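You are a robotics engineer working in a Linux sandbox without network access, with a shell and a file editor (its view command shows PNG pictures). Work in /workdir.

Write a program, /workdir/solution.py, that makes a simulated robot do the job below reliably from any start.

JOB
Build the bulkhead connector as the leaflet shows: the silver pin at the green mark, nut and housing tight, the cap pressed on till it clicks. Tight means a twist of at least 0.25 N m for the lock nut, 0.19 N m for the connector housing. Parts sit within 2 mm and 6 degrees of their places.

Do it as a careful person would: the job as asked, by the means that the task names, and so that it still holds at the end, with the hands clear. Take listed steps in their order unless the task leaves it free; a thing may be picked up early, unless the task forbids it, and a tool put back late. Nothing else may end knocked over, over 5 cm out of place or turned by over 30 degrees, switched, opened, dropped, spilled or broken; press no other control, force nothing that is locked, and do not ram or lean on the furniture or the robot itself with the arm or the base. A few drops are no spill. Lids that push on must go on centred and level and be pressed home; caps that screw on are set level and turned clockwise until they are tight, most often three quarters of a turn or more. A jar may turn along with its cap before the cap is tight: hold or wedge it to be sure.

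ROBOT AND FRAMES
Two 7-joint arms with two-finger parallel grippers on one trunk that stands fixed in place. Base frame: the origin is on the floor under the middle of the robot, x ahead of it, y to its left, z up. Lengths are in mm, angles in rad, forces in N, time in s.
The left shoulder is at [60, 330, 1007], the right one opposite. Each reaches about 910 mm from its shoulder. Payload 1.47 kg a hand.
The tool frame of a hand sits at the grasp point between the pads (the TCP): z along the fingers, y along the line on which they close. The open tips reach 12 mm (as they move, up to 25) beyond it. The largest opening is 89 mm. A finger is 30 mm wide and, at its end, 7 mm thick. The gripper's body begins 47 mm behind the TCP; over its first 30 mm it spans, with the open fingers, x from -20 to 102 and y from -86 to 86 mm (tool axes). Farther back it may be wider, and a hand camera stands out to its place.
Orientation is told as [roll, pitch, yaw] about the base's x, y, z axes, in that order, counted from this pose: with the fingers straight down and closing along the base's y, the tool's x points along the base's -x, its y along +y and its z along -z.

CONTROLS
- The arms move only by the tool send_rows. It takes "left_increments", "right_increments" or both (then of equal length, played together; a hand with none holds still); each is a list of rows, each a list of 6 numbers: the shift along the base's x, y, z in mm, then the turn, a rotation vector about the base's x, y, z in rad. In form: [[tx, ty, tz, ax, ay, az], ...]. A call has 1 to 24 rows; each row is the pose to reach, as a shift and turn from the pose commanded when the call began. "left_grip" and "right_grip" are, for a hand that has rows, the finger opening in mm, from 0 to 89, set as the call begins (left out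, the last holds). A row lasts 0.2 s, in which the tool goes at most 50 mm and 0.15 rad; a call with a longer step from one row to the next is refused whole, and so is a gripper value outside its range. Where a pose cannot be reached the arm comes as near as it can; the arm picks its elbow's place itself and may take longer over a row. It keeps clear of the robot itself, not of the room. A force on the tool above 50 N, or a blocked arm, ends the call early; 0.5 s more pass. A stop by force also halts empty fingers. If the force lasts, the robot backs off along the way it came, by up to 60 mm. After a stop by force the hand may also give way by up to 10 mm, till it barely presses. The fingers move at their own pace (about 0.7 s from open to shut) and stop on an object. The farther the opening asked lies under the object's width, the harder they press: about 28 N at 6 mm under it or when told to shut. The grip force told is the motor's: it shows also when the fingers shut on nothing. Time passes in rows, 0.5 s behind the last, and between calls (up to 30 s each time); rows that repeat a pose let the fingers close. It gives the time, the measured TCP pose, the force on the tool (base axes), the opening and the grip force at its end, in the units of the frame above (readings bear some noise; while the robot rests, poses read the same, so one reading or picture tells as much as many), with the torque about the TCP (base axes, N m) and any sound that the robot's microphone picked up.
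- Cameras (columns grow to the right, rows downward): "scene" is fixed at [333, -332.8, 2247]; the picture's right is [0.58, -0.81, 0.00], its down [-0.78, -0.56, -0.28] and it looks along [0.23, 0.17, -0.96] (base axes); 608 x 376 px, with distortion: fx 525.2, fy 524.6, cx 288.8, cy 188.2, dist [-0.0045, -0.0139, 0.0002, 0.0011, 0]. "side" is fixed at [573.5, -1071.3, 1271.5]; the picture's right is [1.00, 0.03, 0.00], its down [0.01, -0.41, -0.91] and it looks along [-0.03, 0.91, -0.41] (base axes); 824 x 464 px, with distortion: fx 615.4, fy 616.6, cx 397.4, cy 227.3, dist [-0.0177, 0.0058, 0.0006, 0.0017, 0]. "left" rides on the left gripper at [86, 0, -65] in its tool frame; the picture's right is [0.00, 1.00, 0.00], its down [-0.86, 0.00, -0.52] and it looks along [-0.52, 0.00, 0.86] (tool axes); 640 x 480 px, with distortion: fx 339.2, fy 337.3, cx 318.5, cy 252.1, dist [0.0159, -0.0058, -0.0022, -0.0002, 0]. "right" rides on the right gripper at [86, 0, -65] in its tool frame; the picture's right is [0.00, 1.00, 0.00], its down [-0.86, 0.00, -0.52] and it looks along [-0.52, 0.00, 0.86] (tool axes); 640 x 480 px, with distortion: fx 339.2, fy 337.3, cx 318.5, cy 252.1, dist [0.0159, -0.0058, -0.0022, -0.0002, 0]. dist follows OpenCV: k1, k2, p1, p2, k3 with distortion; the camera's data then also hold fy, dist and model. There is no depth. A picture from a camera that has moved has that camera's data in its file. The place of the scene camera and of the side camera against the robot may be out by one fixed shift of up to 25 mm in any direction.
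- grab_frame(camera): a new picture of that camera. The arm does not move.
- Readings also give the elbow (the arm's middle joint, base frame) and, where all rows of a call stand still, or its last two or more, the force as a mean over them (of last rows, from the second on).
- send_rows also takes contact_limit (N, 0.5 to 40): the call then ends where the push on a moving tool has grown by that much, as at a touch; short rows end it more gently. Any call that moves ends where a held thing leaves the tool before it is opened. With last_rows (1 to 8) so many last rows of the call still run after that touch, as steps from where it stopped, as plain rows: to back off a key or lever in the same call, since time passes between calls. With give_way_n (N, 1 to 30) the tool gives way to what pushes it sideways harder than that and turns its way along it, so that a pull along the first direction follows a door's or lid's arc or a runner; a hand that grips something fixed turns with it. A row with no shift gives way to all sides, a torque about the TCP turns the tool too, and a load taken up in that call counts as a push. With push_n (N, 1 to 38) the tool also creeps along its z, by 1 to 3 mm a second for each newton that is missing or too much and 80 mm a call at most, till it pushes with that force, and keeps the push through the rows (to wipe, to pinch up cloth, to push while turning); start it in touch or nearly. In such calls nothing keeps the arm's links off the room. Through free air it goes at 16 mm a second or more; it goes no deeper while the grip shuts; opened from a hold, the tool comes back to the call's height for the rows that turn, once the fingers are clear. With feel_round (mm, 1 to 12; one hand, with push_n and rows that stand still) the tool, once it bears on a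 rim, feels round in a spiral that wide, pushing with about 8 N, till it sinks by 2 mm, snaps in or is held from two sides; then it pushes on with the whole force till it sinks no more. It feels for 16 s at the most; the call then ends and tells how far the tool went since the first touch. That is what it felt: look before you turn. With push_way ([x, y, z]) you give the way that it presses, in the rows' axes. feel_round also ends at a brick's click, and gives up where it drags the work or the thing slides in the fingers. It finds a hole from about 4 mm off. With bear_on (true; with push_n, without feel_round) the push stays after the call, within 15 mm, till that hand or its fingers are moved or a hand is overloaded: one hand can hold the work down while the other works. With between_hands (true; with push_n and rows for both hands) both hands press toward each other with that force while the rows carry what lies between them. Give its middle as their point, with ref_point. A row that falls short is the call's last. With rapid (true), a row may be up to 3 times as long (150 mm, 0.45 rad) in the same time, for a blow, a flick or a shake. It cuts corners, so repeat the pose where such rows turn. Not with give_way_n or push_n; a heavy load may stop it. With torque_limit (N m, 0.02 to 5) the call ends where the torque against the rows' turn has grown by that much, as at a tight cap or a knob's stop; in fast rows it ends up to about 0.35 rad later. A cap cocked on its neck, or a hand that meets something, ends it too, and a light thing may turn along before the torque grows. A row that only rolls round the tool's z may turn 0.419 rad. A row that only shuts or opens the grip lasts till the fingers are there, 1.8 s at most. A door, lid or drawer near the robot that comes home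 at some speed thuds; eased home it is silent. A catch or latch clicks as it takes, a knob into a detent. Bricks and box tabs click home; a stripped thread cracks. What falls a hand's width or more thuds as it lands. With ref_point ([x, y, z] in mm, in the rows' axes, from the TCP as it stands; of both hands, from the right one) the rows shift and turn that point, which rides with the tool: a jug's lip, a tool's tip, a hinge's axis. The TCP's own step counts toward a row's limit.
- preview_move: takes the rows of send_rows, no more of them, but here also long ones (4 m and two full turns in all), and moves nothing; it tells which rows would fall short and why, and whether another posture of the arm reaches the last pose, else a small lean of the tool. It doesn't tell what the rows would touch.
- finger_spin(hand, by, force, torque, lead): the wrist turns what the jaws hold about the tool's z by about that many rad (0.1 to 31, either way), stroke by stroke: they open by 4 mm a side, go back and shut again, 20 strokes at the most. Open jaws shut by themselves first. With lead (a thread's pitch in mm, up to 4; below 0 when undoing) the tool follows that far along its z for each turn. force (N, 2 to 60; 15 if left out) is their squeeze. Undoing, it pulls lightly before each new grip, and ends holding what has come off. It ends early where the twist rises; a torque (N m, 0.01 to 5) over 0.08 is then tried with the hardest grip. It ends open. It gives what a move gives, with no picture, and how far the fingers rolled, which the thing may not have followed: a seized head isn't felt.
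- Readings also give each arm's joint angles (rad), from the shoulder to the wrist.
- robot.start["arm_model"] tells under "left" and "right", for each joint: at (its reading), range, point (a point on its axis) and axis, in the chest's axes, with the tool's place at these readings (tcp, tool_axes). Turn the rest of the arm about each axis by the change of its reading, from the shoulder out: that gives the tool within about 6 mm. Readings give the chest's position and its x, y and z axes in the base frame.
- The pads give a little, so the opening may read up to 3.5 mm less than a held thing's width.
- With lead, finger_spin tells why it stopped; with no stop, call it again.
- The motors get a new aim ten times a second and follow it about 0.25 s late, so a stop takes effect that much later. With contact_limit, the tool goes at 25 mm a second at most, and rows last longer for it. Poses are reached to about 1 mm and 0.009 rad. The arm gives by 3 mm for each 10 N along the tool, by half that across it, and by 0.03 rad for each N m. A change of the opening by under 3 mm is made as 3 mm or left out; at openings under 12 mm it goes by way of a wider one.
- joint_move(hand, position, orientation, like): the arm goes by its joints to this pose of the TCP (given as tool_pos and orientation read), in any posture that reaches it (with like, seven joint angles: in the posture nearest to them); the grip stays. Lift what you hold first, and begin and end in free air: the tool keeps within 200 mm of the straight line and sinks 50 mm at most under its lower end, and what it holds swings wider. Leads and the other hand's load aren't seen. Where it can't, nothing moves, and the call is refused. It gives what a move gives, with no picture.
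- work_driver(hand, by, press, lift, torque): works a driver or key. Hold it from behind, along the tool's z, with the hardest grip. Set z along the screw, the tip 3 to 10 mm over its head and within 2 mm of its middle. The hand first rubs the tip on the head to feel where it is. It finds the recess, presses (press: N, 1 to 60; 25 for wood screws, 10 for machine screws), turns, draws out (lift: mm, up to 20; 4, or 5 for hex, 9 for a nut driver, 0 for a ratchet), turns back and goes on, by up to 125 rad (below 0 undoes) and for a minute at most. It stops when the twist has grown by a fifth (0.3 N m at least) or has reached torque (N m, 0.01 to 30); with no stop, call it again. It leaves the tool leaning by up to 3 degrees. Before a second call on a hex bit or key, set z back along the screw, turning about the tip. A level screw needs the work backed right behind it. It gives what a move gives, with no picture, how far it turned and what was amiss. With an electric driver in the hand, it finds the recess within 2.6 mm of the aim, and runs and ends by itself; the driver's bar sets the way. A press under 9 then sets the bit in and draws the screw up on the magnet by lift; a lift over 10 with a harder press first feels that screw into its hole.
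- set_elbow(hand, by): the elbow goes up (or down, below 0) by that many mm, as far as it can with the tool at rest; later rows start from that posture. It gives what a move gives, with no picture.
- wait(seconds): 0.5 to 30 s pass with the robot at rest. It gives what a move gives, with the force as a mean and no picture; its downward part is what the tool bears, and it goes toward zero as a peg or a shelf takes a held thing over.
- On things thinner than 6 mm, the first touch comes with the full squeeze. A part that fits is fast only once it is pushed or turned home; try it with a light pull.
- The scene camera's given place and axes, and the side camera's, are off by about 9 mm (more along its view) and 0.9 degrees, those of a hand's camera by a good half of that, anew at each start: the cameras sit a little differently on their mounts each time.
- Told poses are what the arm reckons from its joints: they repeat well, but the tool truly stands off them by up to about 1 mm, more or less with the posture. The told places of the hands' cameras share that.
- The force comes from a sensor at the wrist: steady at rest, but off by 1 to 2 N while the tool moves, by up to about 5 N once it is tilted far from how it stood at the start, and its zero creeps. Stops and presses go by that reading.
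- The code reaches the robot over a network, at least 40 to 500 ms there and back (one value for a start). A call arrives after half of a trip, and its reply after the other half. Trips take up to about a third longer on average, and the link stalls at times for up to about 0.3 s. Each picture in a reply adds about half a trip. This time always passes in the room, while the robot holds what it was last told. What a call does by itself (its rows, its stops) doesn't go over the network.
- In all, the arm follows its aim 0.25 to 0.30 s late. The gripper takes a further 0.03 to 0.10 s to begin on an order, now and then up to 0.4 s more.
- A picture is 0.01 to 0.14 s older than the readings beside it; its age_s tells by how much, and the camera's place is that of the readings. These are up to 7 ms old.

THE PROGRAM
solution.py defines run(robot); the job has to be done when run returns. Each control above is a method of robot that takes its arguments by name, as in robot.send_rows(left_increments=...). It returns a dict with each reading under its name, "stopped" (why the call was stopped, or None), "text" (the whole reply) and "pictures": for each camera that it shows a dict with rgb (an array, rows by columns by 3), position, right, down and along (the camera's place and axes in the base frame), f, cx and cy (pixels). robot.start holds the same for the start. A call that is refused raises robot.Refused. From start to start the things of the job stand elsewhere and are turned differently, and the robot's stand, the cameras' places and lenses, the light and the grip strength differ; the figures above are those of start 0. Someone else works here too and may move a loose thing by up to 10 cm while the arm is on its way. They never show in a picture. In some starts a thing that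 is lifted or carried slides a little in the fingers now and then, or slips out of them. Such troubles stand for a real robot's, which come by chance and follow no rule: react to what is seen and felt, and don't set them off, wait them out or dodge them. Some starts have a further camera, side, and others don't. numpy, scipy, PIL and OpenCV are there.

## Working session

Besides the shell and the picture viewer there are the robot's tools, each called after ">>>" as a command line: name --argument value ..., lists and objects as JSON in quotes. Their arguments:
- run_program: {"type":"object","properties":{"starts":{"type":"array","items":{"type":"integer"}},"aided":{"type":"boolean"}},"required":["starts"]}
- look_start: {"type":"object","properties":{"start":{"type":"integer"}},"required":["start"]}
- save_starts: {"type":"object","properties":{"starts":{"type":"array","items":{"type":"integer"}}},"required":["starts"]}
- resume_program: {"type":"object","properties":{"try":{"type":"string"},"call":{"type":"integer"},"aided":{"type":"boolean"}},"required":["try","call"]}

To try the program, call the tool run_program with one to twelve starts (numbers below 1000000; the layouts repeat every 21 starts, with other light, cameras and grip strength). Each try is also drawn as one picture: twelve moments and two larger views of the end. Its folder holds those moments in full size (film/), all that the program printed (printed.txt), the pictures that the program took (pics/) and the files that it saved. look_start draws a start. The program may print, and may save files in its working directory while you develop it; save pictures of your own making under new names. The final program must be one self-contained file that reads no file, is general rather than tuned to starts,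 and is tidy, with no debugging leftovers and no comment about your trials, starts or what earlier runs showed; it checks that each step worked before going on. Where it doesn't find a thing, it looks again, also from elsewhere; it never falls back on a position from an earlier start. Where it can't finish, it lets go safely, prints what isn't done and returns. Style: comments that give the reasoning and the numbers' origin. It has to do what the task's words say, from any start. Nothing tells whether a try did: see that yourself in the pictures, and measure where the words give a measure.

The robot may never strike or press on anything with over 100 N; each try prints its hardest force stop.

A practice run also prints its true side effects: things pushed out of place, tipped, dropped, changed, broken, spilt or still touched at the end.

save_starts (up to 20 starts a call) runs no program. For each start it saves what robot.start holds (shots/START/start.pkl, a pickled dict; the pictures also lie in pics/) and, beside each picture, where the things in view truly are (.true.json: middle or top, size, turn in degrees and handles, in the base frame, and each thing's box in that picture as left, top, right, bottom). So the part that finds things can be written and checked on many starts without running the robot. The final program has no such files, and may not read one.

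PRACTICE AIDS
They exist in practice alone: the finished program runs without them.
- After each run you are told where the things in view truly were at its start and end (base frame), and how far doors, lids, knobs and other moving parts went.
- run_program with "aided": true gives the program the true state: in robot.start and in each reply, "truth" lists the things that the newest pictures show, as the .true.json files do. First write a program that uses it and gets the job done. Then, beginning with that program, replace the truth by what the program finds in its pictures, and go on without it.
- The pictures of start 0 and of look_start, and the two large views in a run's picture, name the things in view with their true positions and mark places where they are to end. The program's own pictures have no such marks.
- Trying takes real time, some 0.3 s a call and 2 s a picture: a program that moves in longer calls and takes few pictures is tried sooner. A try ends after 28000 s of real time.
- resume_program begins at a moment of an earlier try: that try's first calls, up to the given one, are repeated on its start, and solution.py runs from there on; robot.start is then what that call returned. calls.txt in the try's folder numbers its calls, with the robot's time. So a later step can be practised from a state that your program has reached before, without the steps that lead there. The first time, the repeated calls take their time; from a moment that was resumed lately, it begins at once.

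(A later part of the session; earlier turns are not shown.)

>>> run_program --starts '[152,163,164,165,166,167,168,169,170,171,172,173]' --aided true

```text
start 152: the program ran to its end; ended at 1031 s after 387 calls; force stops 0; side effects: none; picture: runs/052_start152/film.png
truly, at the start (base frame, mm): flange gasket middle [665.0, 270.0, 756.0], turned -90.0 degrees; lower insert middle [835.0, 66.0, 755.0], turned 175.0 degrees; earth pin middle [685.0, -85.0, 787.0], turned -90.0 degrees; contact pin middle [685.0, -121.0, 785.0], turned -90.0 degrees; contact pin middle [645.0, -49.0, 785.0], turned -90.0 degrees; contact pin middle [645.0, -85.0, 785.0], turned -90.0 degrees; contact pin middle [645.0, -121.0, 785.0], turned -90.0 degrees; contact pin middle [685.0, -49.0, 785.0], turned -90.0 degrees; seal disc middle [561.0, 158.0, 744.0], turned -150.0 degrees; upper insert middle [766.0, 373.0, 747.0], turned -109.0 degrees; coding ring middle [750.0, 116.0, 745.0], turned 75.0 degrees; lock nut middle [655.0, 402.0, 745.0], turned -131.0 degrees; connector housing middle [779.0, -28.0, 770.0], turned -64.0 degrees; dust cap middle [794.0, -124.0, 747.0], turned 71.0 degrees; connector shell middle [665.0, 100.0, 763.0], turned -90.0 degrees
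truly, at the end (base frame, mm): flange gasket middle [666.0, 100.0, 766.0], turned -87.0 degrees; lower insert middle [667.0, 100.0, 779.0], turned -90.0 degrees; earth pin middle [666.0, 88.0, 790.0], turned -90.0 degrees; contact pin middle [676.0, 94.0, 788.0], turned -43.0 degrees; contact pin middle [655.0, 107.0, 788.0], turned -74.0 degrees; contact pin middle [665.0, 113.0, 788.0], turned -34.0 degrees; contact pin middle [676.0, 107.0, 788.0], turned -61.0 degrees; contact pin middle [655.0, 94.0, 788.0], turned -90.0 degrees; seal disc middle [666.0, 101.0, 800.0], turned -149.0 degrees; upper insert middle [666.0, 100.0, 811.0], turned -149.0 degrees; coding ring middle [666.0, 100.0, 819.0], turned 69.0 degrees; lock nut middle [665.0, 100.0, 772.0], turned -135.0 degrees; connector housing middle [665.0, 100.0, 808.0], turned -43.0 degrees; dust cap middle [665.0, 100.0, 836.0], turned 92.0 degrees; connector shell middle [665.0, 100.0, 763.0], turned -90.0 degrees

start 163: the program ran to its end; ended at 1024 s after 401 calls; force stops 0; side effects: none; picture: runs/052_start163/film.png
truly, at the start (base frame, mm): flange gasket middle [665.0, 170.0, 756.0], turned -90.0 degrees; lower insert middle [562.0, 339.0, 755.0], turned 175.0 degrees; earth pin middle [685.0, -185.0, 787.0], turned -90.0 degrees; contact pin middle [685.0, -221.0, 785.0], turned -90.0 degrees; contact pin middle [645.0, -149.0, 785.0], turned -90.0 degrees; contact pin middle [645.0, -185.0, 785.0], turned -90.0 degrees; contact pin middle [645.0, -221.0, 785.0], turned -90.0 degrees; contact pin middle [685.0, -149.0, 785.0], turned -90.0 degrees; seal disc middle [759.0, 208.0, 744.0], turned -157.0 degrees; upper insert middle [737.0, 80.0, 747.0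], turned 156.0 degrees; coding ring middle [566.0, -228.0, 745.0], turned -157.0 degrees; lock nut middle [681.0, 298.0, 745.0], turned 82.0 degrees; connector housing middle [746.0, -89.0, 770.0], turned -174.0 degrees; dust cap middle [782.0, -271.0, 747.0], turned 61.0 degrees
truly, at the end (base frame, mm): flange gasket middle [665.0, 0.0, 766.0], turned -88.0 degrees; lower insert middle [666.0, 0.0, 779.0], turned -91.0 degrees; earth pin middle [665.0, -13.0, 790.0], turned -92.0 degrees; contact pin middle [675.0, -7.0, 788.0], turned -33.0 degrees; contact pin middle [654.0, 6.0, 788.0], turned -66.0 degrees; contact pin middle [665.0, 12.0, 788.0], turned -92.0 degrees; contact pin middle [676.0, 6.0, 788.0], turned -92.0 degrees; contact pin middle [654.0, -6.0, 788.0], turned -72.0 degrees; seal disc middle [665.0, 0.0, 800.0], turned -151.0 degrees; upper insert middle [665.0, 0.0, 811.0], turned 90.0 degrees; coding ring middle [665.0, 0.0, 819.0], turned 177.0 degrees; lock nut middle [665.0, 0.0, 772.0], turned 21.0 degrees; connector housing middle [665.0, 0.0, 808.0], turned -152.0 degrees; dust cap middle [665.0, 0.0, 835.0], turned 84.0 degrees
the housing is not where it was; looking again

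start 164: the program ran to its end; ended at 929 s after 400 calls; force stops 0; side effects: none; picture: runs/052_start164/film.png
truly, at the start (base frame, mm): flange gasket middle [665.0, 170.0, 756.0], turned -90.0 degrees; lower insert middle [558.0, 227.0, 755.0], turned 96.0 degrees; earth pin middle [685.0, -185.0, 787.0], turned -90.0 degrees; contact pin middle [685.0, -221.0, 785.0], turned -90.0 degrees; contact pin middle [645.0, -149.0, 785.0], turned -90.0 degrees; contact pin middle [645.0, -185.0, 785.0], turned -90.0 degrees; contact pin middle [645.0, -221.0, 785.0], turned -90.0 degrees; contact pin middle [685.0, -149.0, 785.0], turned -90.0 degrees; seal disc middle [572.0, -60.0, 744.0], turned -118.0 degrees; upper insert middle [753.0, 183.0, 747.0], turned 18.0 degrees; coding ring middle [871.0, -284.0, 745.0], turned 154.0 degrees; lock nut middle [577.0, 135.0, 745.0], turned -153.0 degrees; connector housing middle [784.0, -29.0, 770.0], turned -103.0 degrees; dust cap middle [731.0, -416.0, 747.0], turned -109.0 degrees; connector shell middle [665.0, 0.0, 763.0], turned -90.0 degrees
truly, at the end (base frame, mm): flange gasket middle [665.0, 0.0, 766.0], turned -91.0 degrees; lower insert middle [666.0, 0.0, 779.0], turned -90.0 degrees; earth pin middle [665.0, -12.0, 790.0], turned -90.0 degrees; contact pin middle [676.0, 7.0, 788.0], turned -60.0 degrees; contact pin middle [654.0, -6.0, 788.0], turned -61.0 degrees; contact pin middle [665.0, 13.0, 788.0], turned -93.0 degrees; contact pin middle [676.0, -6.0, 788.0], turned -61.0 degrees; contact pin middle [654.0, 7.0, 788.0], turned -32.0 degrees; seal disc middle [665.0, 0.0, 800.0], turned -150.0 degrees; upper insert middle [665.0, 1.0, 811.0], turned 29.0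 degrees; coding ring middle [665.0, 0.0, 819.0], turned -142.0 degrees; lock nut middle [665.0, 0.0, 772.0], turned -176.0 degrees; connector housing middle [665.0, 0.0, 808.0], turned -53.0 degrees; dust cap middle [665.0, 1.0, 836.0], turned -76.0 degrees

start 165: the program ran to its end; ended at 913 s after 393 calls; force stops 0; side effects: none; picture: runs/052_start165/film.png
truly, at the start (base frame, mm): flange gasket middle [665.0, 170.0, 756.0], turned -90.0 degrees; lower insert middle [553.0, -73.0, 755.0], turned 76.0 degrees; earth pin middle [685.0, -185.0, 787.0], turned -90.0 degrees; contact pin middle [685.0, -221.0, 785.0], turned -90.0 degrees; contact pin middle [645.0, -149.0, 785.0], turned -90.0 degrees; contact pin middle [645.0, -185.0, 785.0], turned -90.0 degrees; contact pin middle [645.0, -221.0, 785.0], turned -90.0 degrees; contact pin middle [685.0, -149.0, 785.0], turned -90.0 degrees; seal disc middle [595.0, 286.0, 744.0], turned 72.0 degrees; upper insert middle [753.0, 155.0, 747.0], turned -1.0 degrees; coding ring middle [836.0, -324.0, 745.0], turned 28.0 degrees; lock nut middle [675.0, 279.0, 745.0], turned -119.0 degrees; connector housing middle [828.0, 84.0, 770.0], turned 34.0 degrees; dust cap middle [767.0, -219.0, 747.0], turned -120.0 degrees; connector shell middle [665.0, 0.0, 763.0], turned -90.0 degrees
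truly, at the end (base frame, mm): flange gasket middle [665.0, 0.0, 766.0], turned -94.0 degrees; lower insert middle [667.0, 0.0, 779.0], turned -91.0 degrees; earth pin middle [665.0, -13.0, 790.0], turned -88.0 degrees; contact pin middle [677.0, 6.0, 788.0], turned -59.0 degrees; contact pin middle [655.0, -6.0, 788.0], turned -62.0 degrees; contact pin middle [666.0, 12.0, 788.0], turned -91.0 degrees; contact pin middle [676.0, -7.0, 788.0], turned -64.0 degrees; contact pin middle [655.0, 6.0, 788.0], turned -46.0 degrees; seal disc middle [666.0, 0.0, 800.0], turned 28.0 degrees; upper insert middle [665.0, 0.0, 811.0], turned -32.0 degrees; coding ring middle [665.0, 0.0, 819.0], turned 52.0 degrees; lock nut middle [665.0, 0.0, 772.0], turned -180.0 degrees; connector housing middle [665.0, 0.0, 808.0], turned 69.0 degrees; dust cap middle [665.0, 0.0, 835.0], turned -97.0 degrees; harness clip middle [1029.0, -545.0, 752.0], turned -20.0 degrees

start 166: the program ran to its end; ended at 1037 s after 393 calls; force stops 0; side effects: none; picture: runs/052_start166/film.png
truly, at the start (base frame, mm): flange gasket middle [665.0, 270.0, 756.0], turned -90.0 degrees; lower insert middle [803.0, 274.0, 755.0], turned -130.0 degrees; earth pin middle [685.0, -85.0, 787.0], turned -90.0 degrees; contact pin middle [685.0, -121.0, 785.0], turned -90.0 degrees; contact pin middle [645.0, -49.0, 785.0], turned -90.0 degrees; contact pin middle [645.0, -85.0, 785.0], turned -90.0 degrees; contact pin middle [645.0, -121.0, 785.0], turned -90.0 degrees; contact pin middle [685.0, -49.0, 785.0], turned -90.0 degrees; seal disc middle [723.0, 396.0, 744.0], turned 143.0 degrees; upper insert middle [566.0, 265.0, 747.0], turned -149.0 degrees; coding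 ring middle [577.0, 36.0, 745.0], turned -8.0 degrees; lock nut middle [612.0, 398.0, 745.0], turned 76.0 degrees; connector housing middle [804.0, 20.0, 770.0], turned -73.0 degrees; dust cap middle [830.0, -136.0, 747.0], turned 7.0 degrees; connector shell middle [665.0, 100.0, 763.0], turned -90.0 degrees
truly, at the end (base frame, mm): flange gasket middle [666.0, 100.0, 766.0], turned -80.0 degrees; lower insert middle [666.0, 100.0, 779.0], turned -90.0 degrees; earth pin middle [665.0, 87.0, 790.0], turned -90.0 degrees; contact pin middle [675.0, 94.0, 788.0], turned -30.0 degrees; contact pin middle [654.0, 107.0, 788.0], turned -60.0 degrees; contact pin middle [665.0, 113.0, 788.0], turned -44.0 degrees; contact pin middle [676.0, 106.0, 788.0], turned -74.0 degrees; contact pin middle [654.0, 94.0, 788.0], turned -90.0 degrees; seal disc middle [665.0, 100.0, 800.0], turned 90.0 degrees; upper insert middle [665.0, 100.0, 811.0], turned 151.0 degrees; coding ring middle [665.0, 100.0, 819.0], turned 32.0 degrees; lock nut middle [665.0, 100.0, 772.0], turned 2.0 degrees; connector housing middle [665.0, 100.0, 808.0], turned -21.0 degrees; dust cap middle [665.0, 100.0, 836.0], turned 27.0 degrees; connector shell middle [665.0, 100.0, 763.0], turned -91.0 degrees; harness clip middle [1029.0, -446.0, 752.0], turned -20.0 degrees

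start 167: the program ran to its end; ended at 969 s after 411 calls; force stops 0; side effects: none; picture: runs/052_start167/film.png
truly, at the start (base frame, mm): flange gasket middle [665.0, 70.0, 756.0], turned -90.0 degrees; lower insert middle [894.0, 84.0, 755.0], turned -4.0 degrees; earth pin middle [685.0, -285.0, 787.0], turned -90.0 degrees; contact pin middle [685.0, -321.0, 785.0], turned -90.0 degrees; contact pin middle [645.0, -249.0, 785.0], turned -90.0 degrees; contact pin middle [645.0, -285.0, 785.0], turned -90.0 degrees; contact pin middle [645.0, -321.0, 785.0], turned -90.0 degrees; contact pin middle [685.0, -249.0, 785.0], turned -90.0 degrees; seal disc middle [790.0, -43.0, 744.0], turned 123.0 degrees; upper insert middle [748.0, 260.0, 747.0], turned -128.0 degrees; coding ring middle [567.0, -203.0, 745.0], turned 12.0 degrees; lock nut middle [590.0, 171.0, 745.0], turned 28.0 degrees; connector housing middle [783.0, -229.0, 770.0], turned -66.0 degrees; dust cap middle [729.0, -392.0, 747.0], turned -49.0 degrees; connector shell middle [665.0, -100.0, 763.0], turned -90.0 degrees
truly, at the end (base frame, mm): flange gasket middle [665.0, -99.0, 766.0], turned -97.0 degrees; lower insert middle [666.0, -100.0, 779.0], turned -91.0 degrees; earth pin middle [664.0, -112.0, 790.0], turned -92.0 degrees; contact pin middle [676.0, -94.0, 788.0], turned -61.0 degrees; contact pin middle [654.0, -106.0, 788.0], turned -61.0 degrees; contact pin middle [665.0, -87.0, 788.0], turned -63.0 degrees; contact pin middle [675.0, -106.0, 788.0], turned -46.0 degrees; contact pin middle [654.0, -93.0, 788.0], turned -31.0 degrees; seal disc middle [665.0, -100.0, 800.0], turned 150.0 degrees; upper insert middle [665.0, -99.0, 811.0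], turned -151.0 degrees; coding ring middle [665.0, -99.0, 819.0], turned 67.0 degrees; lock nut middle [665.0, -100.0, 772.0], turned -3.0 degrees; connector housing middle [665.0, -100.0, 808.0], turned -43.0 degrees; dust cap middle [665.0, -100.0, 835.0], turned -13.0 degrees; connector leaflet middle [966.0, -218.0, 873.0], turned -90.0 degrees; connector shell middle [665.0, -100.0, 763.0], turned -90.0 degrees

start 168: the program ran to its end; ended at 1081 s after 466 calls; force stops 0; side effects: none; picture: runs/052_start168/film.png
truly, at the start (base frame, mm): flange gasket middle [665.0, 170.0, 756.0], turned -90.0 degrees; lower insert middle [575.0, -86.0, 755.0], turned -26.0 degrees; earth pin middle [685.0, -185.0, 787.0], turned -90.0 degrees; contact pin middle [685.0, -221.0, 785.0], turned -90.0 degrees; contact pin middle [645.0, -149.0, 785.0], turned -90.0 degrees; contact pin middle [645.0, -185.0, 785.0], turned -90.0 degrees; contact pin middle [645.0, -221.0, 785.0], turned -90.0 degrees; contact pin middle [685.0, -149.0, 785.0], turned -90.0 degrees; seal disc middle [792.0, 49.0, 744.0], turned -162.0 degrees; upper insert middle [577.0, 45.0, 747.0], turned 46.0 degrees; coding ring middle [763.0, -415.0, 745.0], turned -46.0 degrees; lock nut middle [762.0, 369.0, 745.0], turned 20.0 degrees; connector housing middle [805.0, -127.0, 770.0], turned -54.0 degrees; dust cap middle [731.0, -304.0, 747.0], turned 42.0 degrees; connector shell middle [665.0, 0.0, 763.0], turned -90.0 degrees
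truly, at the end (base frame, mm): flange gasket middle [666.0, 0.0, 766.0], turned -90.0 degrees; lower insert middle [666.0, 0.0, 779.0], turned -91.0 degrees; earth pin middle [665.0, -12.0, 790.0], turned -92.0 degrees; contact pin middle [676.0, 6.0, 788.0], turned -75.0 degrees; contact pin middle [654.0, -6.0, 788.0], turned -61.0 degrees; contact pin middle [665.0, 13.0, 788.0], turned -91.0 degrees; contact pin middle [675.0, -6.0, 788.0], turned -61.0 degrees; contact pin middle [654.0, 7.0, 788.0], turned -26.0 degrees; seal disc middle [665.0, 0.0, 800.0], turned 150.0 degrees; upper insert middle [665.0, 0.0, 811.0], turned 90.0 degrees; coding ring middle [665.0, 1.0, 819.0], turned -14.0 degrees; lock nut middle [665.0, 0.0, 772.0], turned -20.0 degrees; connector housing middle [665.0, 0.0, 808.0], turned 8.0 degrees; dust cap middle [665.0, 0.0, 835.0], turned 66.0 degrees
the seal disc is not where it was; looking again

start 169: the program ran to its end; ended at 896 s after 387 calls; force stops 0; side effects: none; picture: runs/052_start169/film.png
truly, at the start (base frame, mm): flange gasket middle [665.0, 170.0, 756.0], turned -90.0 degrees; lower insert middle [779.0, -164.0, 755.0], turned -126.0 degrees; earth pin middle [685.0, -185.0, 787.0], turned -90.0 degrees; contact pin middle [685.0, -221.0, 785.0], turned -90.0 degrees; contact pin middle [645.0, -149.0, 785.0], turned -90.0 degrees; contact pin middle [645.0, -185.0, 785.0], turned -90.0 degrees; contact pin middle [645.0, -221.0, 785.0], turned -90.0 degrees; contact pin middle [685.0, -149.0, 785.0], turned -90.0 degrees; seal disc middle [760.0, 288.0, 744.0], turned 100.0 degrees; upper insert middle [550.0, 59.0, 747.0], turned -60.0 degrees; coding ring middle [548.0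, -125.0, 745.0], turned -133.0 degrees; lock nut middle [633.0, 273.0, 745.0], turned -5.0 degrees; connector housing middle [844.0, -8.0, 770.0], turned -171.0 degrees; dust cap middle [676.0, -301.0, 747.0], turned -96.0 degrees; connector shell middle [665.0, 0.0, 763.0], turned -90.0 degrees
truly, at the end (base frame, mm): flange gasket middle [666.0, 0.0, 766.0], turned -89.0 degrees; lower insert middle [666.0, 0.0, 779.0], turned -90.0 degrees; earth pin middle [665.0, -13.0, 790.0], turned -90.0 degrees; contact pin middle [676.0, 6.0, 788.0], turned -68.0 degrees; contact pin middle [654.0, -6.0, 788.0], turned -60.0 degrees; contact pin middle [665.0, 12.0, 788.0], turned -91.0 degrees; contact pin middle [675.0, -7.0, 788.0], turned -60.0 degrees; contact pin middle [654.0, 6.0, 788.0], turned -45.0 degrees; seal disc middle [665.0, 0.0, 800.0], turned 91.0 degrees; upper insert middle [665.0, 0.0, 811.0], turned -89.0 degrees; coding ring middle [665.0, 0.0, 819.0], turned -117.0 degrees; lock nut middle [665.0, 0.0, 772.0], turned 5.0 degrees; connector housing middle [665.0, 0.0, 808.0], turned -108.0 degrees; dust cap middle [665.0, 0.0, 836.0], turned -43.0 degrees

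start 170: the program ran to its end; ended at 941 s after 404 calls; force stops 0; side effects: none; picture: runs/052_start170/film.png
truly, at the start (base frame, mm): flange gasket middle [665.0, 170.0, 756.0], turned -90.0 degrees; lower insert middle [661.0, 269.0, 755.0], turned -149.0 degrees; earth pin middle [685.0, -185.0, 787.0], turned -90.0 degrees; contact pin middle [685.0, -221.0, 785.0], turned -90.0 degrees; contact pin middle [645.0, -149.0, 785.0], turned -90.0 degrees; contact pin middle [645.0, -185.0, 785.0], turned -90.0 degrees; contact pin middle [645.0, -221.0, 785.0], turned -90.0 degrees; contact pin middle [685.0, -149.0, 785.0], turned -90.0 degrees; seal disc middle [747.0, 210.0, 744.0], turned 74.0 degrees; upper insert middle [579.0, 253.0, 747.0], turned -136.0 degrees; coding ring middle [798.0, -296.0, 745.0], turned 86.0 degrees; lock nut middle [552.0, 137.0, 745.0], turned 102.0 degrees; connector housing middle [780.0, -156.0, 770.0], turned 58.0 degrees; dust cap middle [569.0, -272.0, 747.0], turned 55.0 degrees; connector shell middle [665.0, 0.0, 763.0], turned -90.0 degrees
truly, at the end (base frame, mm): flange gasket middle [664.0, 0.0, 766.0], turned -91.0 degrees; lower insert middle [666.0, 0.0, 779.0], turned -90.0 degrees; earth pin middle [665.0, -12.0, 790.0], turned -89.0 degrees; contact pin middle [676.0, 7.0, 788.0], turned -62.0 degrees; contact pin middle [654.0, -6.0, 788.0], turned -61.0 degrees; contact pin middle [666.0, 13.0, 788.0], turned -91.0 degrees; contact pin middle [676.0, -6.0, 788.0], turned -60.0 degrees; contact pin middle [655.0, 7.0, 788.0], turned -45.0 degrees; seal disc middle [665.0, 1.0, 800.0], turned 29.0 degrees; upper insert middle [665.0, 1.0, 811.0], turned 149.0 degrees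; coding ring middle [665.0, 0.0, 819.0], turned 109.0 degrees; lock nut middle [665.0, 0.0, 772.0], turned 78.0 degrees; connector housing middle [665.0, 0.0, 808.0], turned 79.0 degrees; dust cap middle [665.0, 0.0, 836.0], turned 117.0 degrees
the cap slipped out of the fingers; looking again

start 171: the program ran to its end; ended at 1010 s after 405 calls; force stops 0; side effects: none; picture: runs/052_start171/film.png
truly, at the start (base frame, mm): flange gasket middle [665.0, 170.0, 756.0], turned -90.0 degrees; lower insert middle [718.0, 298.0, 755.0], turned 21.0 degrees; earth pin middle [685.0, -185.0, 787.0], turned -90.0 degrees; contact pin middle [685.0, -221.0, 785.0], turned -90.0 degrees; contact pin middle [645.0, -149.0, 785.0], turned -90.0 degrees; contact pin middle [645.0, -185.0, 785.0], turned -90.0 degrees; contact pin middle [645.0, -221.0, 785.0], turned -90.0 degrees; contact pin middle [685.0, -149.0, 785.0], turned -90.0 degrees; seal disc middle [564.0, 43.0, 744.0], turned 153.0 degrees; upper insert middle [707.0, 96.0, 747.0], turned -152.0 degrees; coding ring middle [799.0, -182.0, 745.0], turned -84.0 degrees; lock nut middle [562.0, 253.0, 745.0], turned -35.0 degrees; connector housing middle [807.0, 20.0, 770.0], turned -111.0 degrees; dust cap middle [694.0, -354.0, 747.0], turned -5.0 degrees; connector shell middle [665.0, 0.0, 763.0], turned -90.0 degrees
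truly, at the end (base frame, mm): flange gasket middle [665.0, 0.0, 766.0], turned -90.0 degrees; lower insert middle [666.0, 0.0, 779.0], turned -89.0 degrees; earth pin middle [665.0, -12.0, 790.0], turned -84.0 degrees; contact pin middle [676.0, -6.0, 788.0], turned -28.0 degrees; contact pin middle [654.0, 6.0, 788.0], turned -76.0 degrees; contact pin middle [665.0, 12.0, 788.0], turned -89.0 degrees; contact pin middle [676.0, 6.0, 788.0], turned -88.0 degrees; contact pin middle [654.0, -7.0, 788.0], turned -71.0 degrees; seal disc middle [665.0, 0.0, 800.0], turned 152.0 degrees; upper insert middle [665.0, 0.0, 811.0], turned -88.0 degrees; coding ring middle [665.0, 1.0, 819.0], turned -71.0 degrees; lock nut middle [665.0, 0.0, 772.0], turned -16.0 degrees; connector housing middle [665.0, 0.0, 808.0], turned -70.0 degrees; dust cap middle [665.0, 0.0, 835.0], turned 47.0 degrees
the lower insert is not where it was; looking again

start 172: the program ran to its end; ended at 956 s after 413 calls; force stops 0; side effects: none; picture: runs/052_start172/film.png
truly, at the start (base frame, mm): flange gasket middle [660.0, 171.0, 756.0], turned -89.0 degrees; lower insert middle [773.0, 36.0, 755.0], turned 72.0 degrees; earth pin middle [685.0, -185.0, 787.0], turned -90.0 degrees; contact pin middle [685.0, -221.0, 785.0], turned -90.0 degrees; contact pin middle [645.0, -149.0, 785.0], turned -90.0 degrees; contact pin middle [645.0, -185.0, 785.0], turned -90.0 degrees; contact pin middle [645.0, -221.0, 785.0], turned -90.0 degrees; contact pin middle [685.0, -149.0, 785.0], turned -90.0 degrees; seal disc middle [593.0, 364.0, 744.0], turned -142.0 degrees; upper insert middle [770.0, 236.0, 747.0], turned 140.0 degrees; coding ring middle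 [565.0, -120.0, 745.0], turned 17.0 degrees; lock nut middle [574.0, 174.0, 745.0], turned -61.0 degrees; connector housing middle [775.0, -174.0, 770.0], turned 172.0 degrees; dust cap middle [610.0, -408.0, 747.0], turned -126.0 degrees; connector shell middle [665.0, 0.0, 763.0], turned -90.0 degrees
truly, at the end (base frame, mm): flange gasket middle [665.0, 0.0, 766.0], turned -91.0 degrees; lower insert middle [666.0, 0.0, 779.0], turned -93.0 degrees; earth pin middle [664.0, -13.0, 790.0], turned -93.0 degrees; contact pin middle [675.0, -7.0, 788.0], turned -29.0 degrees; contact pin middle [654.0, 6.0, 788.0], turned -83.0 degrees; contact pin middle [666.0, 12.0, 788.0], turned -93.0 degrees; contact pin middle [676.0, 5.0, 788.0], turned -93.0 degrees; contact pin middle [654.0, -6.0, 788.0], turned -70.0 degrees; seal disc middle [665.0, 0.0, 800.0], turned -153.0 degrees; upper insert middle [665.0, 0.0, 811.0], turned 86.0 degrees; coding ring middle [665.0, 0.0, 819.0], turned 33.0 degrees; lock nut middle [665.0, 0.0, 772.0], turned -72.0 degrees; connector housing middle [665.0, 0.0, 808.0], turned -165.0 degrees; dust cap middle [665.0, 1.0, 836.0], turned -132.0 degrees
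the lower insert is not where it was; looking again
the upper insert slipped out of the fingers; looking again

start 173: the program ran to its end; ended at 937 s after 404 calls; force stops 0; side effects: none; picture: runs/052_start173/film.png
truly, at the start (base frame, mm): flange gasket middle [665.0, 270.0, 756.0], turned -90.0 degrees; lower insert middle [835.0, 66.0, 755.0], turned 175.0 degrees; earth pin middle [685.0, -85.0, 787.0], turned -90.0 degrees; contact pin middle [685.0, -121.0, 785.0], turned -90.0 degrees; contact pin middle [645.0, -49.0, 785.0], turned -90.0 degrees; contact pin middle [645.0, -85.0, 785.0], turned -90.0 degrees; contact pin middle [645.0, -121.0, 785.0], turned -90.0 degrees; contact pin middle [685.0, -49.0, 785.0], turned -90.0 degrees; seal disc middle [561.0, 158.0, 744.0], turned -150.0 degrees; upper insert middle [766.0, 373.0, 747.0], turned -109.0 degrees; coding ring middle [750.0, 116.0, 745.0], turned 75.0 degrees; lock nut middle [655.0, 402.0, 745.0], turned -131.0 degrees; connector housing middle [779.0, -28.0, 770.0], turned -64.0 degrees; dust cap middle [794.0, -124.0, 747.0], turned 71.0 degrees; connector shell middle [665.0, 100.0, 763.0], turned -90.0 degrees
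truly, at the end (base frame, mm): flange gasket middle [665.0, 100.0, 766.0], turned -86.0 degrees; lower insert middle [666.0, 100.0, 779.0], turned -92.0 degrees; earth pin middle [665.0, 88.0, 790.0], turned -92.0 degrees; contact pin middle [676.0, 106.0, 788.0], turned -66.0 degrees; contact pin middle [654.0, 95.0, 788.0], turned -63.0 degrees; contact pin middle [666.0, 113.0, 788.0], turned -49.0 degrees; contact pin middle [676.0, 94.0, 788.0], turned -94.0 degrees; contact pin middle [654.0, 107.0, 788.0], turned -93.0 degrees; seal disc middle [665.0, 101.0, 800.0], turned -152.0 degrees; upper insert middle [665.0, 101.0, 811.0], turned -152.0 degrees; coding ring middle [665.0, 100.0, 819.0], turned 69.0 degrees; lock nut middle [665.0, 100.0, 772.0], turned -133.0 degrees; connector housing middle [665.0, 100.0, 808.0], turned -46.0 degrees; dust cap middle [665.0, 100.0, 835.0], turned 92.0 degrees; connector shell middle [665.0, 100.0, 763.0], turned -91.0 degrees
```

```bash
cd /workdir && mkdir -p old && cp -r src old/src_052 && ls src && wc -l src/* && grep -c ' bear ' runs/052_start*/log.txt; cat dev/build.sh
```

```text
a_base.py
b_view.py
c_fit.py
d_things.py
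e_find.py
e_gone.py
f_arm.py
g_plan.py
h_bench.py
i_job.py
j_run.py
  143 src/a_base.py
   82 src/b_view.py
  141 src/c_fit.py
  119 src/d_things.py
  123 src/e_find.py
  111 src/e_gone.py
  140 src/f_arm.py
  200 src/g_plan.py
  288 src/h_bench.py
  420 src/i_job.py
   22 src/j_run.py
 1789 total
runs/052_start152/log.txt:4
runs/052_start163/log.txt:9
runs/052_start164/log.txt:10
runs/052_start165/log.txt:5
runs/052_start166/log.txt:6
runs/052_start167/log.txt:9
runs/052_start168/log.txt:5
runs/052_start169/log.txt:5
runs/052_start170/log.txt:7
runs/052_start171/log.txt:11
runs/052_start172/log.txt:6
runs/052_start173/log.txt:6
#!/bin/bash
# build.sh [final|STOP_AT]
cd /workdir
cat src/[a-y]_*.py > solution.py
if [ "$1" != final ]; then
  if [ -n "$1" ]; then sed "s/^_STOP_AT = None/_STOP_AT = '$1'/" dev/z_debug.py >> solution.py; else cat dev/z_debug.py >> solution.py; fi
fi
python -m py_compile solution.py && wc -l solution.py
```

```bash
cd /workdir && cat src/a_base* src/b_view* src/c_fit*
```

```text
import contextlib
import copy
import functools
import itertools
from dataclasses import dataclass, field, replace

import cv2
import numpy as np
from scipy import ndimage
from scipy.optimize import least_squares
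from scipy.spatial.transform import Rotation

# ---------------------------------------------------------------------------------------------
# Geometry helpers. Lengths are in mm; headings, leans and yaws are in degrees.
# ---------------------------------------------------------------------------------------------

UP = np.array([0.0, 0.0, 1.0])


def rot(vector):
    return Rotation.from_rotvec(vector).as_matrix()


def rotvec(matrix):
    return Rotation.from_matrix(matrix).as_rotvec()


def spin(angle):
    """The turn by so many degrees about the vertical."""
    cos, sin = np.cos(np.radians(angle)), np.sin(np.radians(angle))
    return np.array([[cos, -sin, 0], [sin, cos, 0], [0, 0, 1]])


def level(heading):
    """The horizontal unit vector that points to this heading."""
    return spin(heading)[:, 0]


def heading_of(vector):
    return np.degrees(np.arctan2(vector[1], vector[0]))


def wrap(angle, period=360.0):
    return (angle + period / 2) % period - period / 2


def unit(vectors):
    return vectors / (np.linalg.norm(vectors, axis=-1, keepdims=True) + 1e-12)


def span(low, high, step):
    """Evenly spaced values from low to high, both included, at most a step apart."""
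    return np.linspace(low, high, int(np.ceil((high - low) / step - 1e-9)) + 1)


def lattice(xs, ys, zs):
    return np.array(list(itertools.product(xs, ys, zs)), float)


@dataclass
class Pose:
    """A place and the axes (columns) of a thing; a @ b is b given in a's frame."""
    at: np.ndarray
    axes: np.ndarray = field(default_factory=lambda: np.eye(3))

    def __matmul__(self, other):
        return Pose(self.apply(other.at), self.axes @ other.axes)

    def apply(self, points):
        return np.asarray(points, float) @ self.axes.T + self.at

    def inverse(self):
        return Pose(-self.at @ self.axes, self.axes.T)

    def shifted(self, by):
        return Pose(self.at + by, self.axes)

    def swing_to(self, other):
        """The turn to another pose apart from the change of yaw, as a rotation vector."""
        return rotvec(spin(-other.yaw) @ other.axes @ self.axes.T @ spin(self.yaw))

    def toward(self, other, share):
        """Part of the way to another pose; the yaw never passes 180, where the wrist has its stop."""
        axes = rot(share * self.swing_to(other)) @ spin(-self.yaw) @ self.axes
        return Pose(self.at + share * (other.at - self.at), spin(self.yaw + share * (other.yaw - self.yaw)) @ axes)

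    def distance_to(self, other):
        return np.linalg.norm(other.at - self.at)

    def angle_to(self, other):
        return np.degrees(np.linalg.norm(rotvec(other.axes @ self.axes.T)))

    @property
    def yaw(self):
        return heading_of(self.axes[:, 0])

    @property
    def tilt(self):
        return np.degrees(np.arccos(np.clip(self.axes[2, 2], -1, 1)))


# ---------------------------------------------------------------------------------------------
# The hand
# ---------------------------------------------------------------------------------------------

WIDE_OPEN = 89.0
PAD = 15.0  # half the width of a finger
# The hand camera in the tool frame (right, down, along), as the robot's description gives it.
CAMERA = Pose(np.array([86.0, 0.0, -65.0]), rot([0, -0.543, 0]) @ spin(90))
# A finger's thickness and half width at some distances behind its tip, read off the hand
# camera's pictures; the last row is the knuckle, which makes the stated 86 mm when wide open.
FINGER = np.array([[0, 7, 15], [14, 7, 15], [15, 13, 15], [36, 15, 16], [60, 41, 20]], float)


def hand_axes(heading, lean):
    """Tool axes with the camera toward the heading and the fingers leaning that way."""
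    cos, sin = np.cos(np.radians(lean)), np.sin(np.radians(lean))
    return spin(heading) @ np.array([[cos, 0, sin], [0, -1, 0], [sin, 0, -cos]])


def tip_reach(opening):
    """How far the tips stand out beyond the TCP: they swing on 55 mm links from 12 to 25 mm."""
    return np.sqrt(55.0 ** 2 - (opening / 2 - 8.94) ** 2) - 30.04


def finger_points(opening, side, step=6.0):
    """Points on the edges and the outer face of one finger, in the tool frame."""
    points = []
    for back in span(0, FINGER[-1, 0], step):
        thick, half = (np.interp(back, FINGER[:, 0], FINGER[:, k]) for k in (1, 2))
        points.append(lattice(span(-half, half, step), side * (opening / 2 + span(0, thick, 8)),
                              [tip_reach(opening) - back]))
    return np.vstack(points)


@functools.lru_cache(maxsize=None)
def hand_points(opening):
    """Points on fingers, knuckles, camera and wrist, in the tool frame."""
    knuckle = max(opening / 2 + 41, 60)
    wrist = [48 * level(a) - z * UP for a in range(0, 360, 15) for z in span(80, 260, 15)]
    return np.vstack([finger_points(opening, 1), finger_points(opening, -1),
                      lattice([-20, 0, 20], span(-knuckle, knuckle, 10), [-47, -62, -77]),
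                      lattice(span(20, 102, 10), span(-30, 30, 10), [-47, -90]), wrist])


# ---------------------------------------------------------------------------------------------
# Pictures
# ---------------------------------------------------------------------------------------------

MAT = np.array([80.0, 115.0, 160.0])  # every picture is rescaled so that the mat has this colour


class View:
    """A hand camera's picture, with the pose of the tool that took it."""

    def __init__(self, picture, arm):
        self.arm, self.tool, self.opening = arm, arm.tool, arm.opening
        self.lens = np.array([[picture["f"], 0, picture["cx"]],
                              [0, picture.get("fy", picture["f"]), picture["cy"]], [0, 0, 1]])
        self.distortion = np.array(picture.get("dist", np.zeros(5)), float)
        rgb = np.asarray(picture["rgb"], np.float32)
        red, green, blue = np.moveaxis(cv2.blur(rgb, (5, 5))[::4, ::4], 2, 0)
        bluish = (blue > 1.3 * red) & (blue > 1.1 * green) & (green > 1.1 * red) & (blue > 50)
        mat = np.median(rgb[::4, ::4][bluish], axis=0) if bluish.mean() > 0.03 else MAT
        self.rgb = rgb * (MAT / mat).astype(np.float32)
        self.size = np.array(rgb.shape[1::-1])
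        self.free = self._not_fingers()

    @property
    def camera(self):
        return self.tool @ self.arm.mount

    def _not_fingers(self):
        free = np.ones(self.rgb.shape[:2], np.uint8)
        for side in (1, -1):
            points = finger_points(self.opening, side)
            backs = tip_reach(self.opening) - points[:, 2]
            for back in range(0, 60, 6):
                self._blank(free, self.tool.apply(points[np.abs(backs - back - 3) < 4]))
        return cv2.erode(free, np.ones((3, 3), np.uint8))

    def _blank(self, free, points):
        cv2.fillConvexPoly(free, cv2.convexHull(np.round(self.project(points)).astype(np.int32)), 0)

    def without(self, *clouds):
        """The same picture, leaving out what these clouds of points hide."""
        view = copy.copy(self)
        view.free = self.free.copy()
        for points in clouds:
            self._blank(view.free, points)
        return view

    def project(self, points):
        camera = self.camera
        local = (points - camera.at) @ camera.axes
        depth = np.maximum(local[..., 2], 1.0)
        x, y = local[..., 0] / depth, local[..., 1] / depth
        k1, k2, p1, p2, k3 = self.distortion
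        r2 = np.minimum(x * x + y * y, 2.5)  # the lens model only holds inside the picture
        bulge = 1 + r2 * (k1 + r2 * (k2 + r2 * k3))
        xd = x * bulge + 2 * p1 * x * y + p2 * (r2 + 2 * x * x)
        yd = y * bulge + p1 * (r2 + 2 * y * y) + 2 * p2 * x * y
        return np.stack([xd, yd], -1) * np.diag(self.lens)[:2] + self.lens[:2, 2]

    def inside(self, pixels, margin=3):
        return np.all((pixels > margin) & (pixels < self.size - 1 - margin), axis=-1)

    def sample(self, image, pixels):
        """The image's values at these pixels, interpolated."""
        count = pixels.size // 2
        rows = np.resize(np.clip(pixels, -9, 9999).astype(np.float32), (count // 256 + 1, 256, 2))
        values = cv2.remap(image, rows, None, cv2.INTER_LINEAR, borderMode=cv2.BORDER_REPLICATE)
        return values.reshape(-1, *image.shape[2:])[:count].reshape(pixels.shape[:-1] + image.shape[2:])

    def shows(self, points):
        """Which points lie in the picture and clear of the fingers."""
        pixels = self.project(points)
        return self.inside(pixels) & (self.sample(self.free, pixels) > 0)

    def colours(self, points):
        return self.sample(self.rgb, self.project(points))

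    def shade(self, weights, blur):
        """The picture as one weighted sum of red, green and blue."""
        return cv2.GaussianBlur(self.rgb @ np.array(weights, np.float32), (0, 0), blur)


# ---------------------------------------------------------------------------------------------
# Fitting known shapes to pictures
# ---------------------------------------------------------------------------------------------
# An edge is an array with one row per sample: its place, the direction across the edge (from
# the side where the shape's shade is high to the side where it is low) and the direction along it.

def circle(radius, height, inward=False, centre=(0, 0)):
    count = max(12, int(2.5 * radius))
    out = np.array([level(a) for a in np.arange(count) * 360 / count])
    return np.hstack([np.r_[centre, height] + radius * out, -out if inward else out, np.cross(UP, out)])


def line(start, end, across, step=2.5):
    start, end = np.array(start, float), np.array(end, float)
    return np.array([np.r_[start + share * (end - start), across, unit(end - start)]
                     for share in span(0, 1, step / np.linalg.norm(end - start))])


def rectangle(half_x, half_y, height, inward=False, corner=6.0):
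    """Four sides without their rounded corners."""
    sides = []
    for heading, out, half in zip((0, 90, 180, 270), [half_x, half_y] * 2, [half_y, half_x] * 2):
        middle, reach = out * level(heading) + height * UP, (half - corner) * level(heading + 90)
        sides.append(line(middle - reach, middle + reach, level(heading + 180 * inward)))
    return np.vstack(sides)


@dataclass
class Shape:
    """How a thing looks, in its own frame."""
    shade: tuple  # weights of red, green and blue that make it stand out
    contrast: float  # the usual fall of that shade across its edges
    marks: list = ()  # edges on its upper faces
    tubes: list = ()  # (inner radius, outer radius, low, high): these give its silhouette
    flat: float = np.inf  # a key flat cuts it off this far toward -y

    def edges(self, eye):
        """The edges that can be seen from this place."""
        found = [edge[~self._hidden(edge, eye, False)] for edge in self.marks]
        for inner, outer, low, high in self.tubes:
            rims = [circle(outer, z) for z in (low, high)]
            rims += [circle(inner, z, inward=True) for z in (low, high) if inner]
            if np.hypot(*eye[:2]) > outer:
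                turn = np.degrees(np.arccos(outer / np.hypot(*eye[:2])))
                rims += [line(outer * out + low * UP, outer * out + high * UP, out)
                         for out in (level(heading_of(eye) + turn), level(heading_of(eye) - turn))]
            found += [edge[~self._hidden(edge, eye, True)] for edge in rims]
        found = np.vstack(found)
        return found[found[:, 1] > -self.flat]

    def _hidden(self, edge, eye, backed):
        """Where the thing itself lies in front of the edge's outer side or, if backed, behind it."""
        points = edge[:, :3] + 0.2 * edge[:, 3:6] + (0 if backed else 1.1) * UP  # marks may be sunk
        hidden = np.zeros(len(points), bool)
        for inner, outer, low, high in self.tubes:
            share = (span(low, high, 0.5)[:, None] - points[:, 2]) / (eye[2] - points[:, 2] + 1e-9)
            radii = np.linalg.norm(points[:, :2] + share[..., None] * (eye - points)[:, :2], axis=-1)
            hidden |= np.any((radii > inner) & (radii < outer) & (backed | (share > 0)), axis=0)
        return hidden


def seen_edges(view, shape, pose):
    edges = shape.edges(pose.inverse().apply(view.camera.at))
    return edges[view.shows(pose.apply(edges[:, :3]))] if len(edges) else edges


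def best_pose(view, shape, poses, width=1.2):
    """Of poses near the first, the one at which the shade falls across most of the edges."""
    edges = seen_edges(view, shape, poses[0])
    if len(edges) < 10:
        return poses[0]
    image = view.shade(shape.shade, 1.0)
    ats, axes = np.array([p.at for p in poses]), np.array([p.axes for p in poses])
    high, low = (view.sample(image, view.project(
        ats[:, None] + (edges[:, :3] + side * width * edges[:, 3:6]) @ axes.transpose(0, 2, 1)))
        for side in (-1, 1))
    return poses[np.argmax(np.tanh((high - low) / shape.contrast).mean(axis=1))]


class Trace:
    """Where a shape's edges really run in one picture, sought within reach pixels of a pose."""

    def __init__(self, view, shape, pose, reach):
        edges = seen_edges(view, shape, pose)
        self.view, self.expected = view, len(edges)
        if not len(edges):
            self.points, self.pixels, self.normals = np.zeros((0, 3)), np.zeros((0, 2)), np.zeros((0, 2))
            return
        pixels, across, along = (view.project(pose.apply(edges[:, :3] + nudge))
                                 for nudge in (0, 0.1 * edges[:, 3:6], 0.1 * edges[:, 6:]))
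        normals = unit(along - pixels)[:, ::-1] * [1, -1]
        normals *= np.sign(np.sum(normals * (across - pixels), axis=1, keepdims=True))
        steps = span(-reach - 2, reach + 2, 0.25)
        profile = view.sample(view.shade(shape.shade, 0.7), pixels[:, None] + steps[:, None] * normals[:, None])
        fall, steps = profile[:, :-8] - profile[:, 8:], steps[4:-4]
        peak = np.argmax(fall, axis=1)
        height = fall.max(axis=1)
        weight = np.maximum(fall - 0.6 * height[:, None], 0) * (np.abs(steps - steps[peak, None]) < 1.6)
        offset = weight @ steps / (weight.sum(axis=1) + 1e-9)
        good = (height > 0.25 * shape.contrast) & (np.abs(steps[peak]) <= reach)
        self.points, self.normals = edges[good, :3], normals[good]
        self.pixels = (pixels + offset[:, None] * normals)[good]

    def misses(self, pose):
        """How many pixels each traced point lies off the shape's edge at this pose."""
        return np.sum((self.view.project(pose.apply(self.points)) - self.pixels) * self.normals, axis=1)

    def support(self, pose):
        """The share of the expected edge points that the picture bears out."""
        return np.sum(np.abs(self.misses(pose)) < 1.0) / max(self.expected, 20)


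def adjust(misses, slack, start):
    """The values, each held near zero by its slack, that make the misses (pixels) least."""
    slack = np.array(slack, float)

    def residuals(scaled):
        # Stray edges must not pull: a miss counts less and less beyond half a pixel.
        off = misses(scaled * slack) / 0.5
        return np.r_[np.sign(off) * np.sqrt(np.log1p(off ** 2)), scaled]

    return least_squares(residuals, start / slack, x_scale="jac", max_nfev=25).x * slack


def nudged(pose, change, frame=np.eye(3), pivot=np.zeros(3)):
    """The pose shifted (mm) and turned (degrees) about a point of its own, along a frame's axes."""
    axes = rot(frame @ np.radians(change[3:])) @ pose.axes
    return Pose(pose.apply(pivot) + frame @ change[:3] - axes @ pivot, axes)


def fit(views, shape, pose, slack, frame=np.eye(3), pivot=np.zeros(3), reaches=(4, 2, 1.5)):
    """The pose refined on the pictures' edges, and its support."""
    start, change = pose, np.zeros(6)
    for reach in reaches:
        traces = [Trace(view, shape, pose, reach) for view in views]
        change = adjust(lambda values: np.concatenate(
            [trace.misses(nudged(start, values, frame, pivot)) for trace in traces]), slack, change)
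        pose = nudged(start, change, frame, pivot)
    return pose, np.mean([trace.support(pose) for trace in traces])
```

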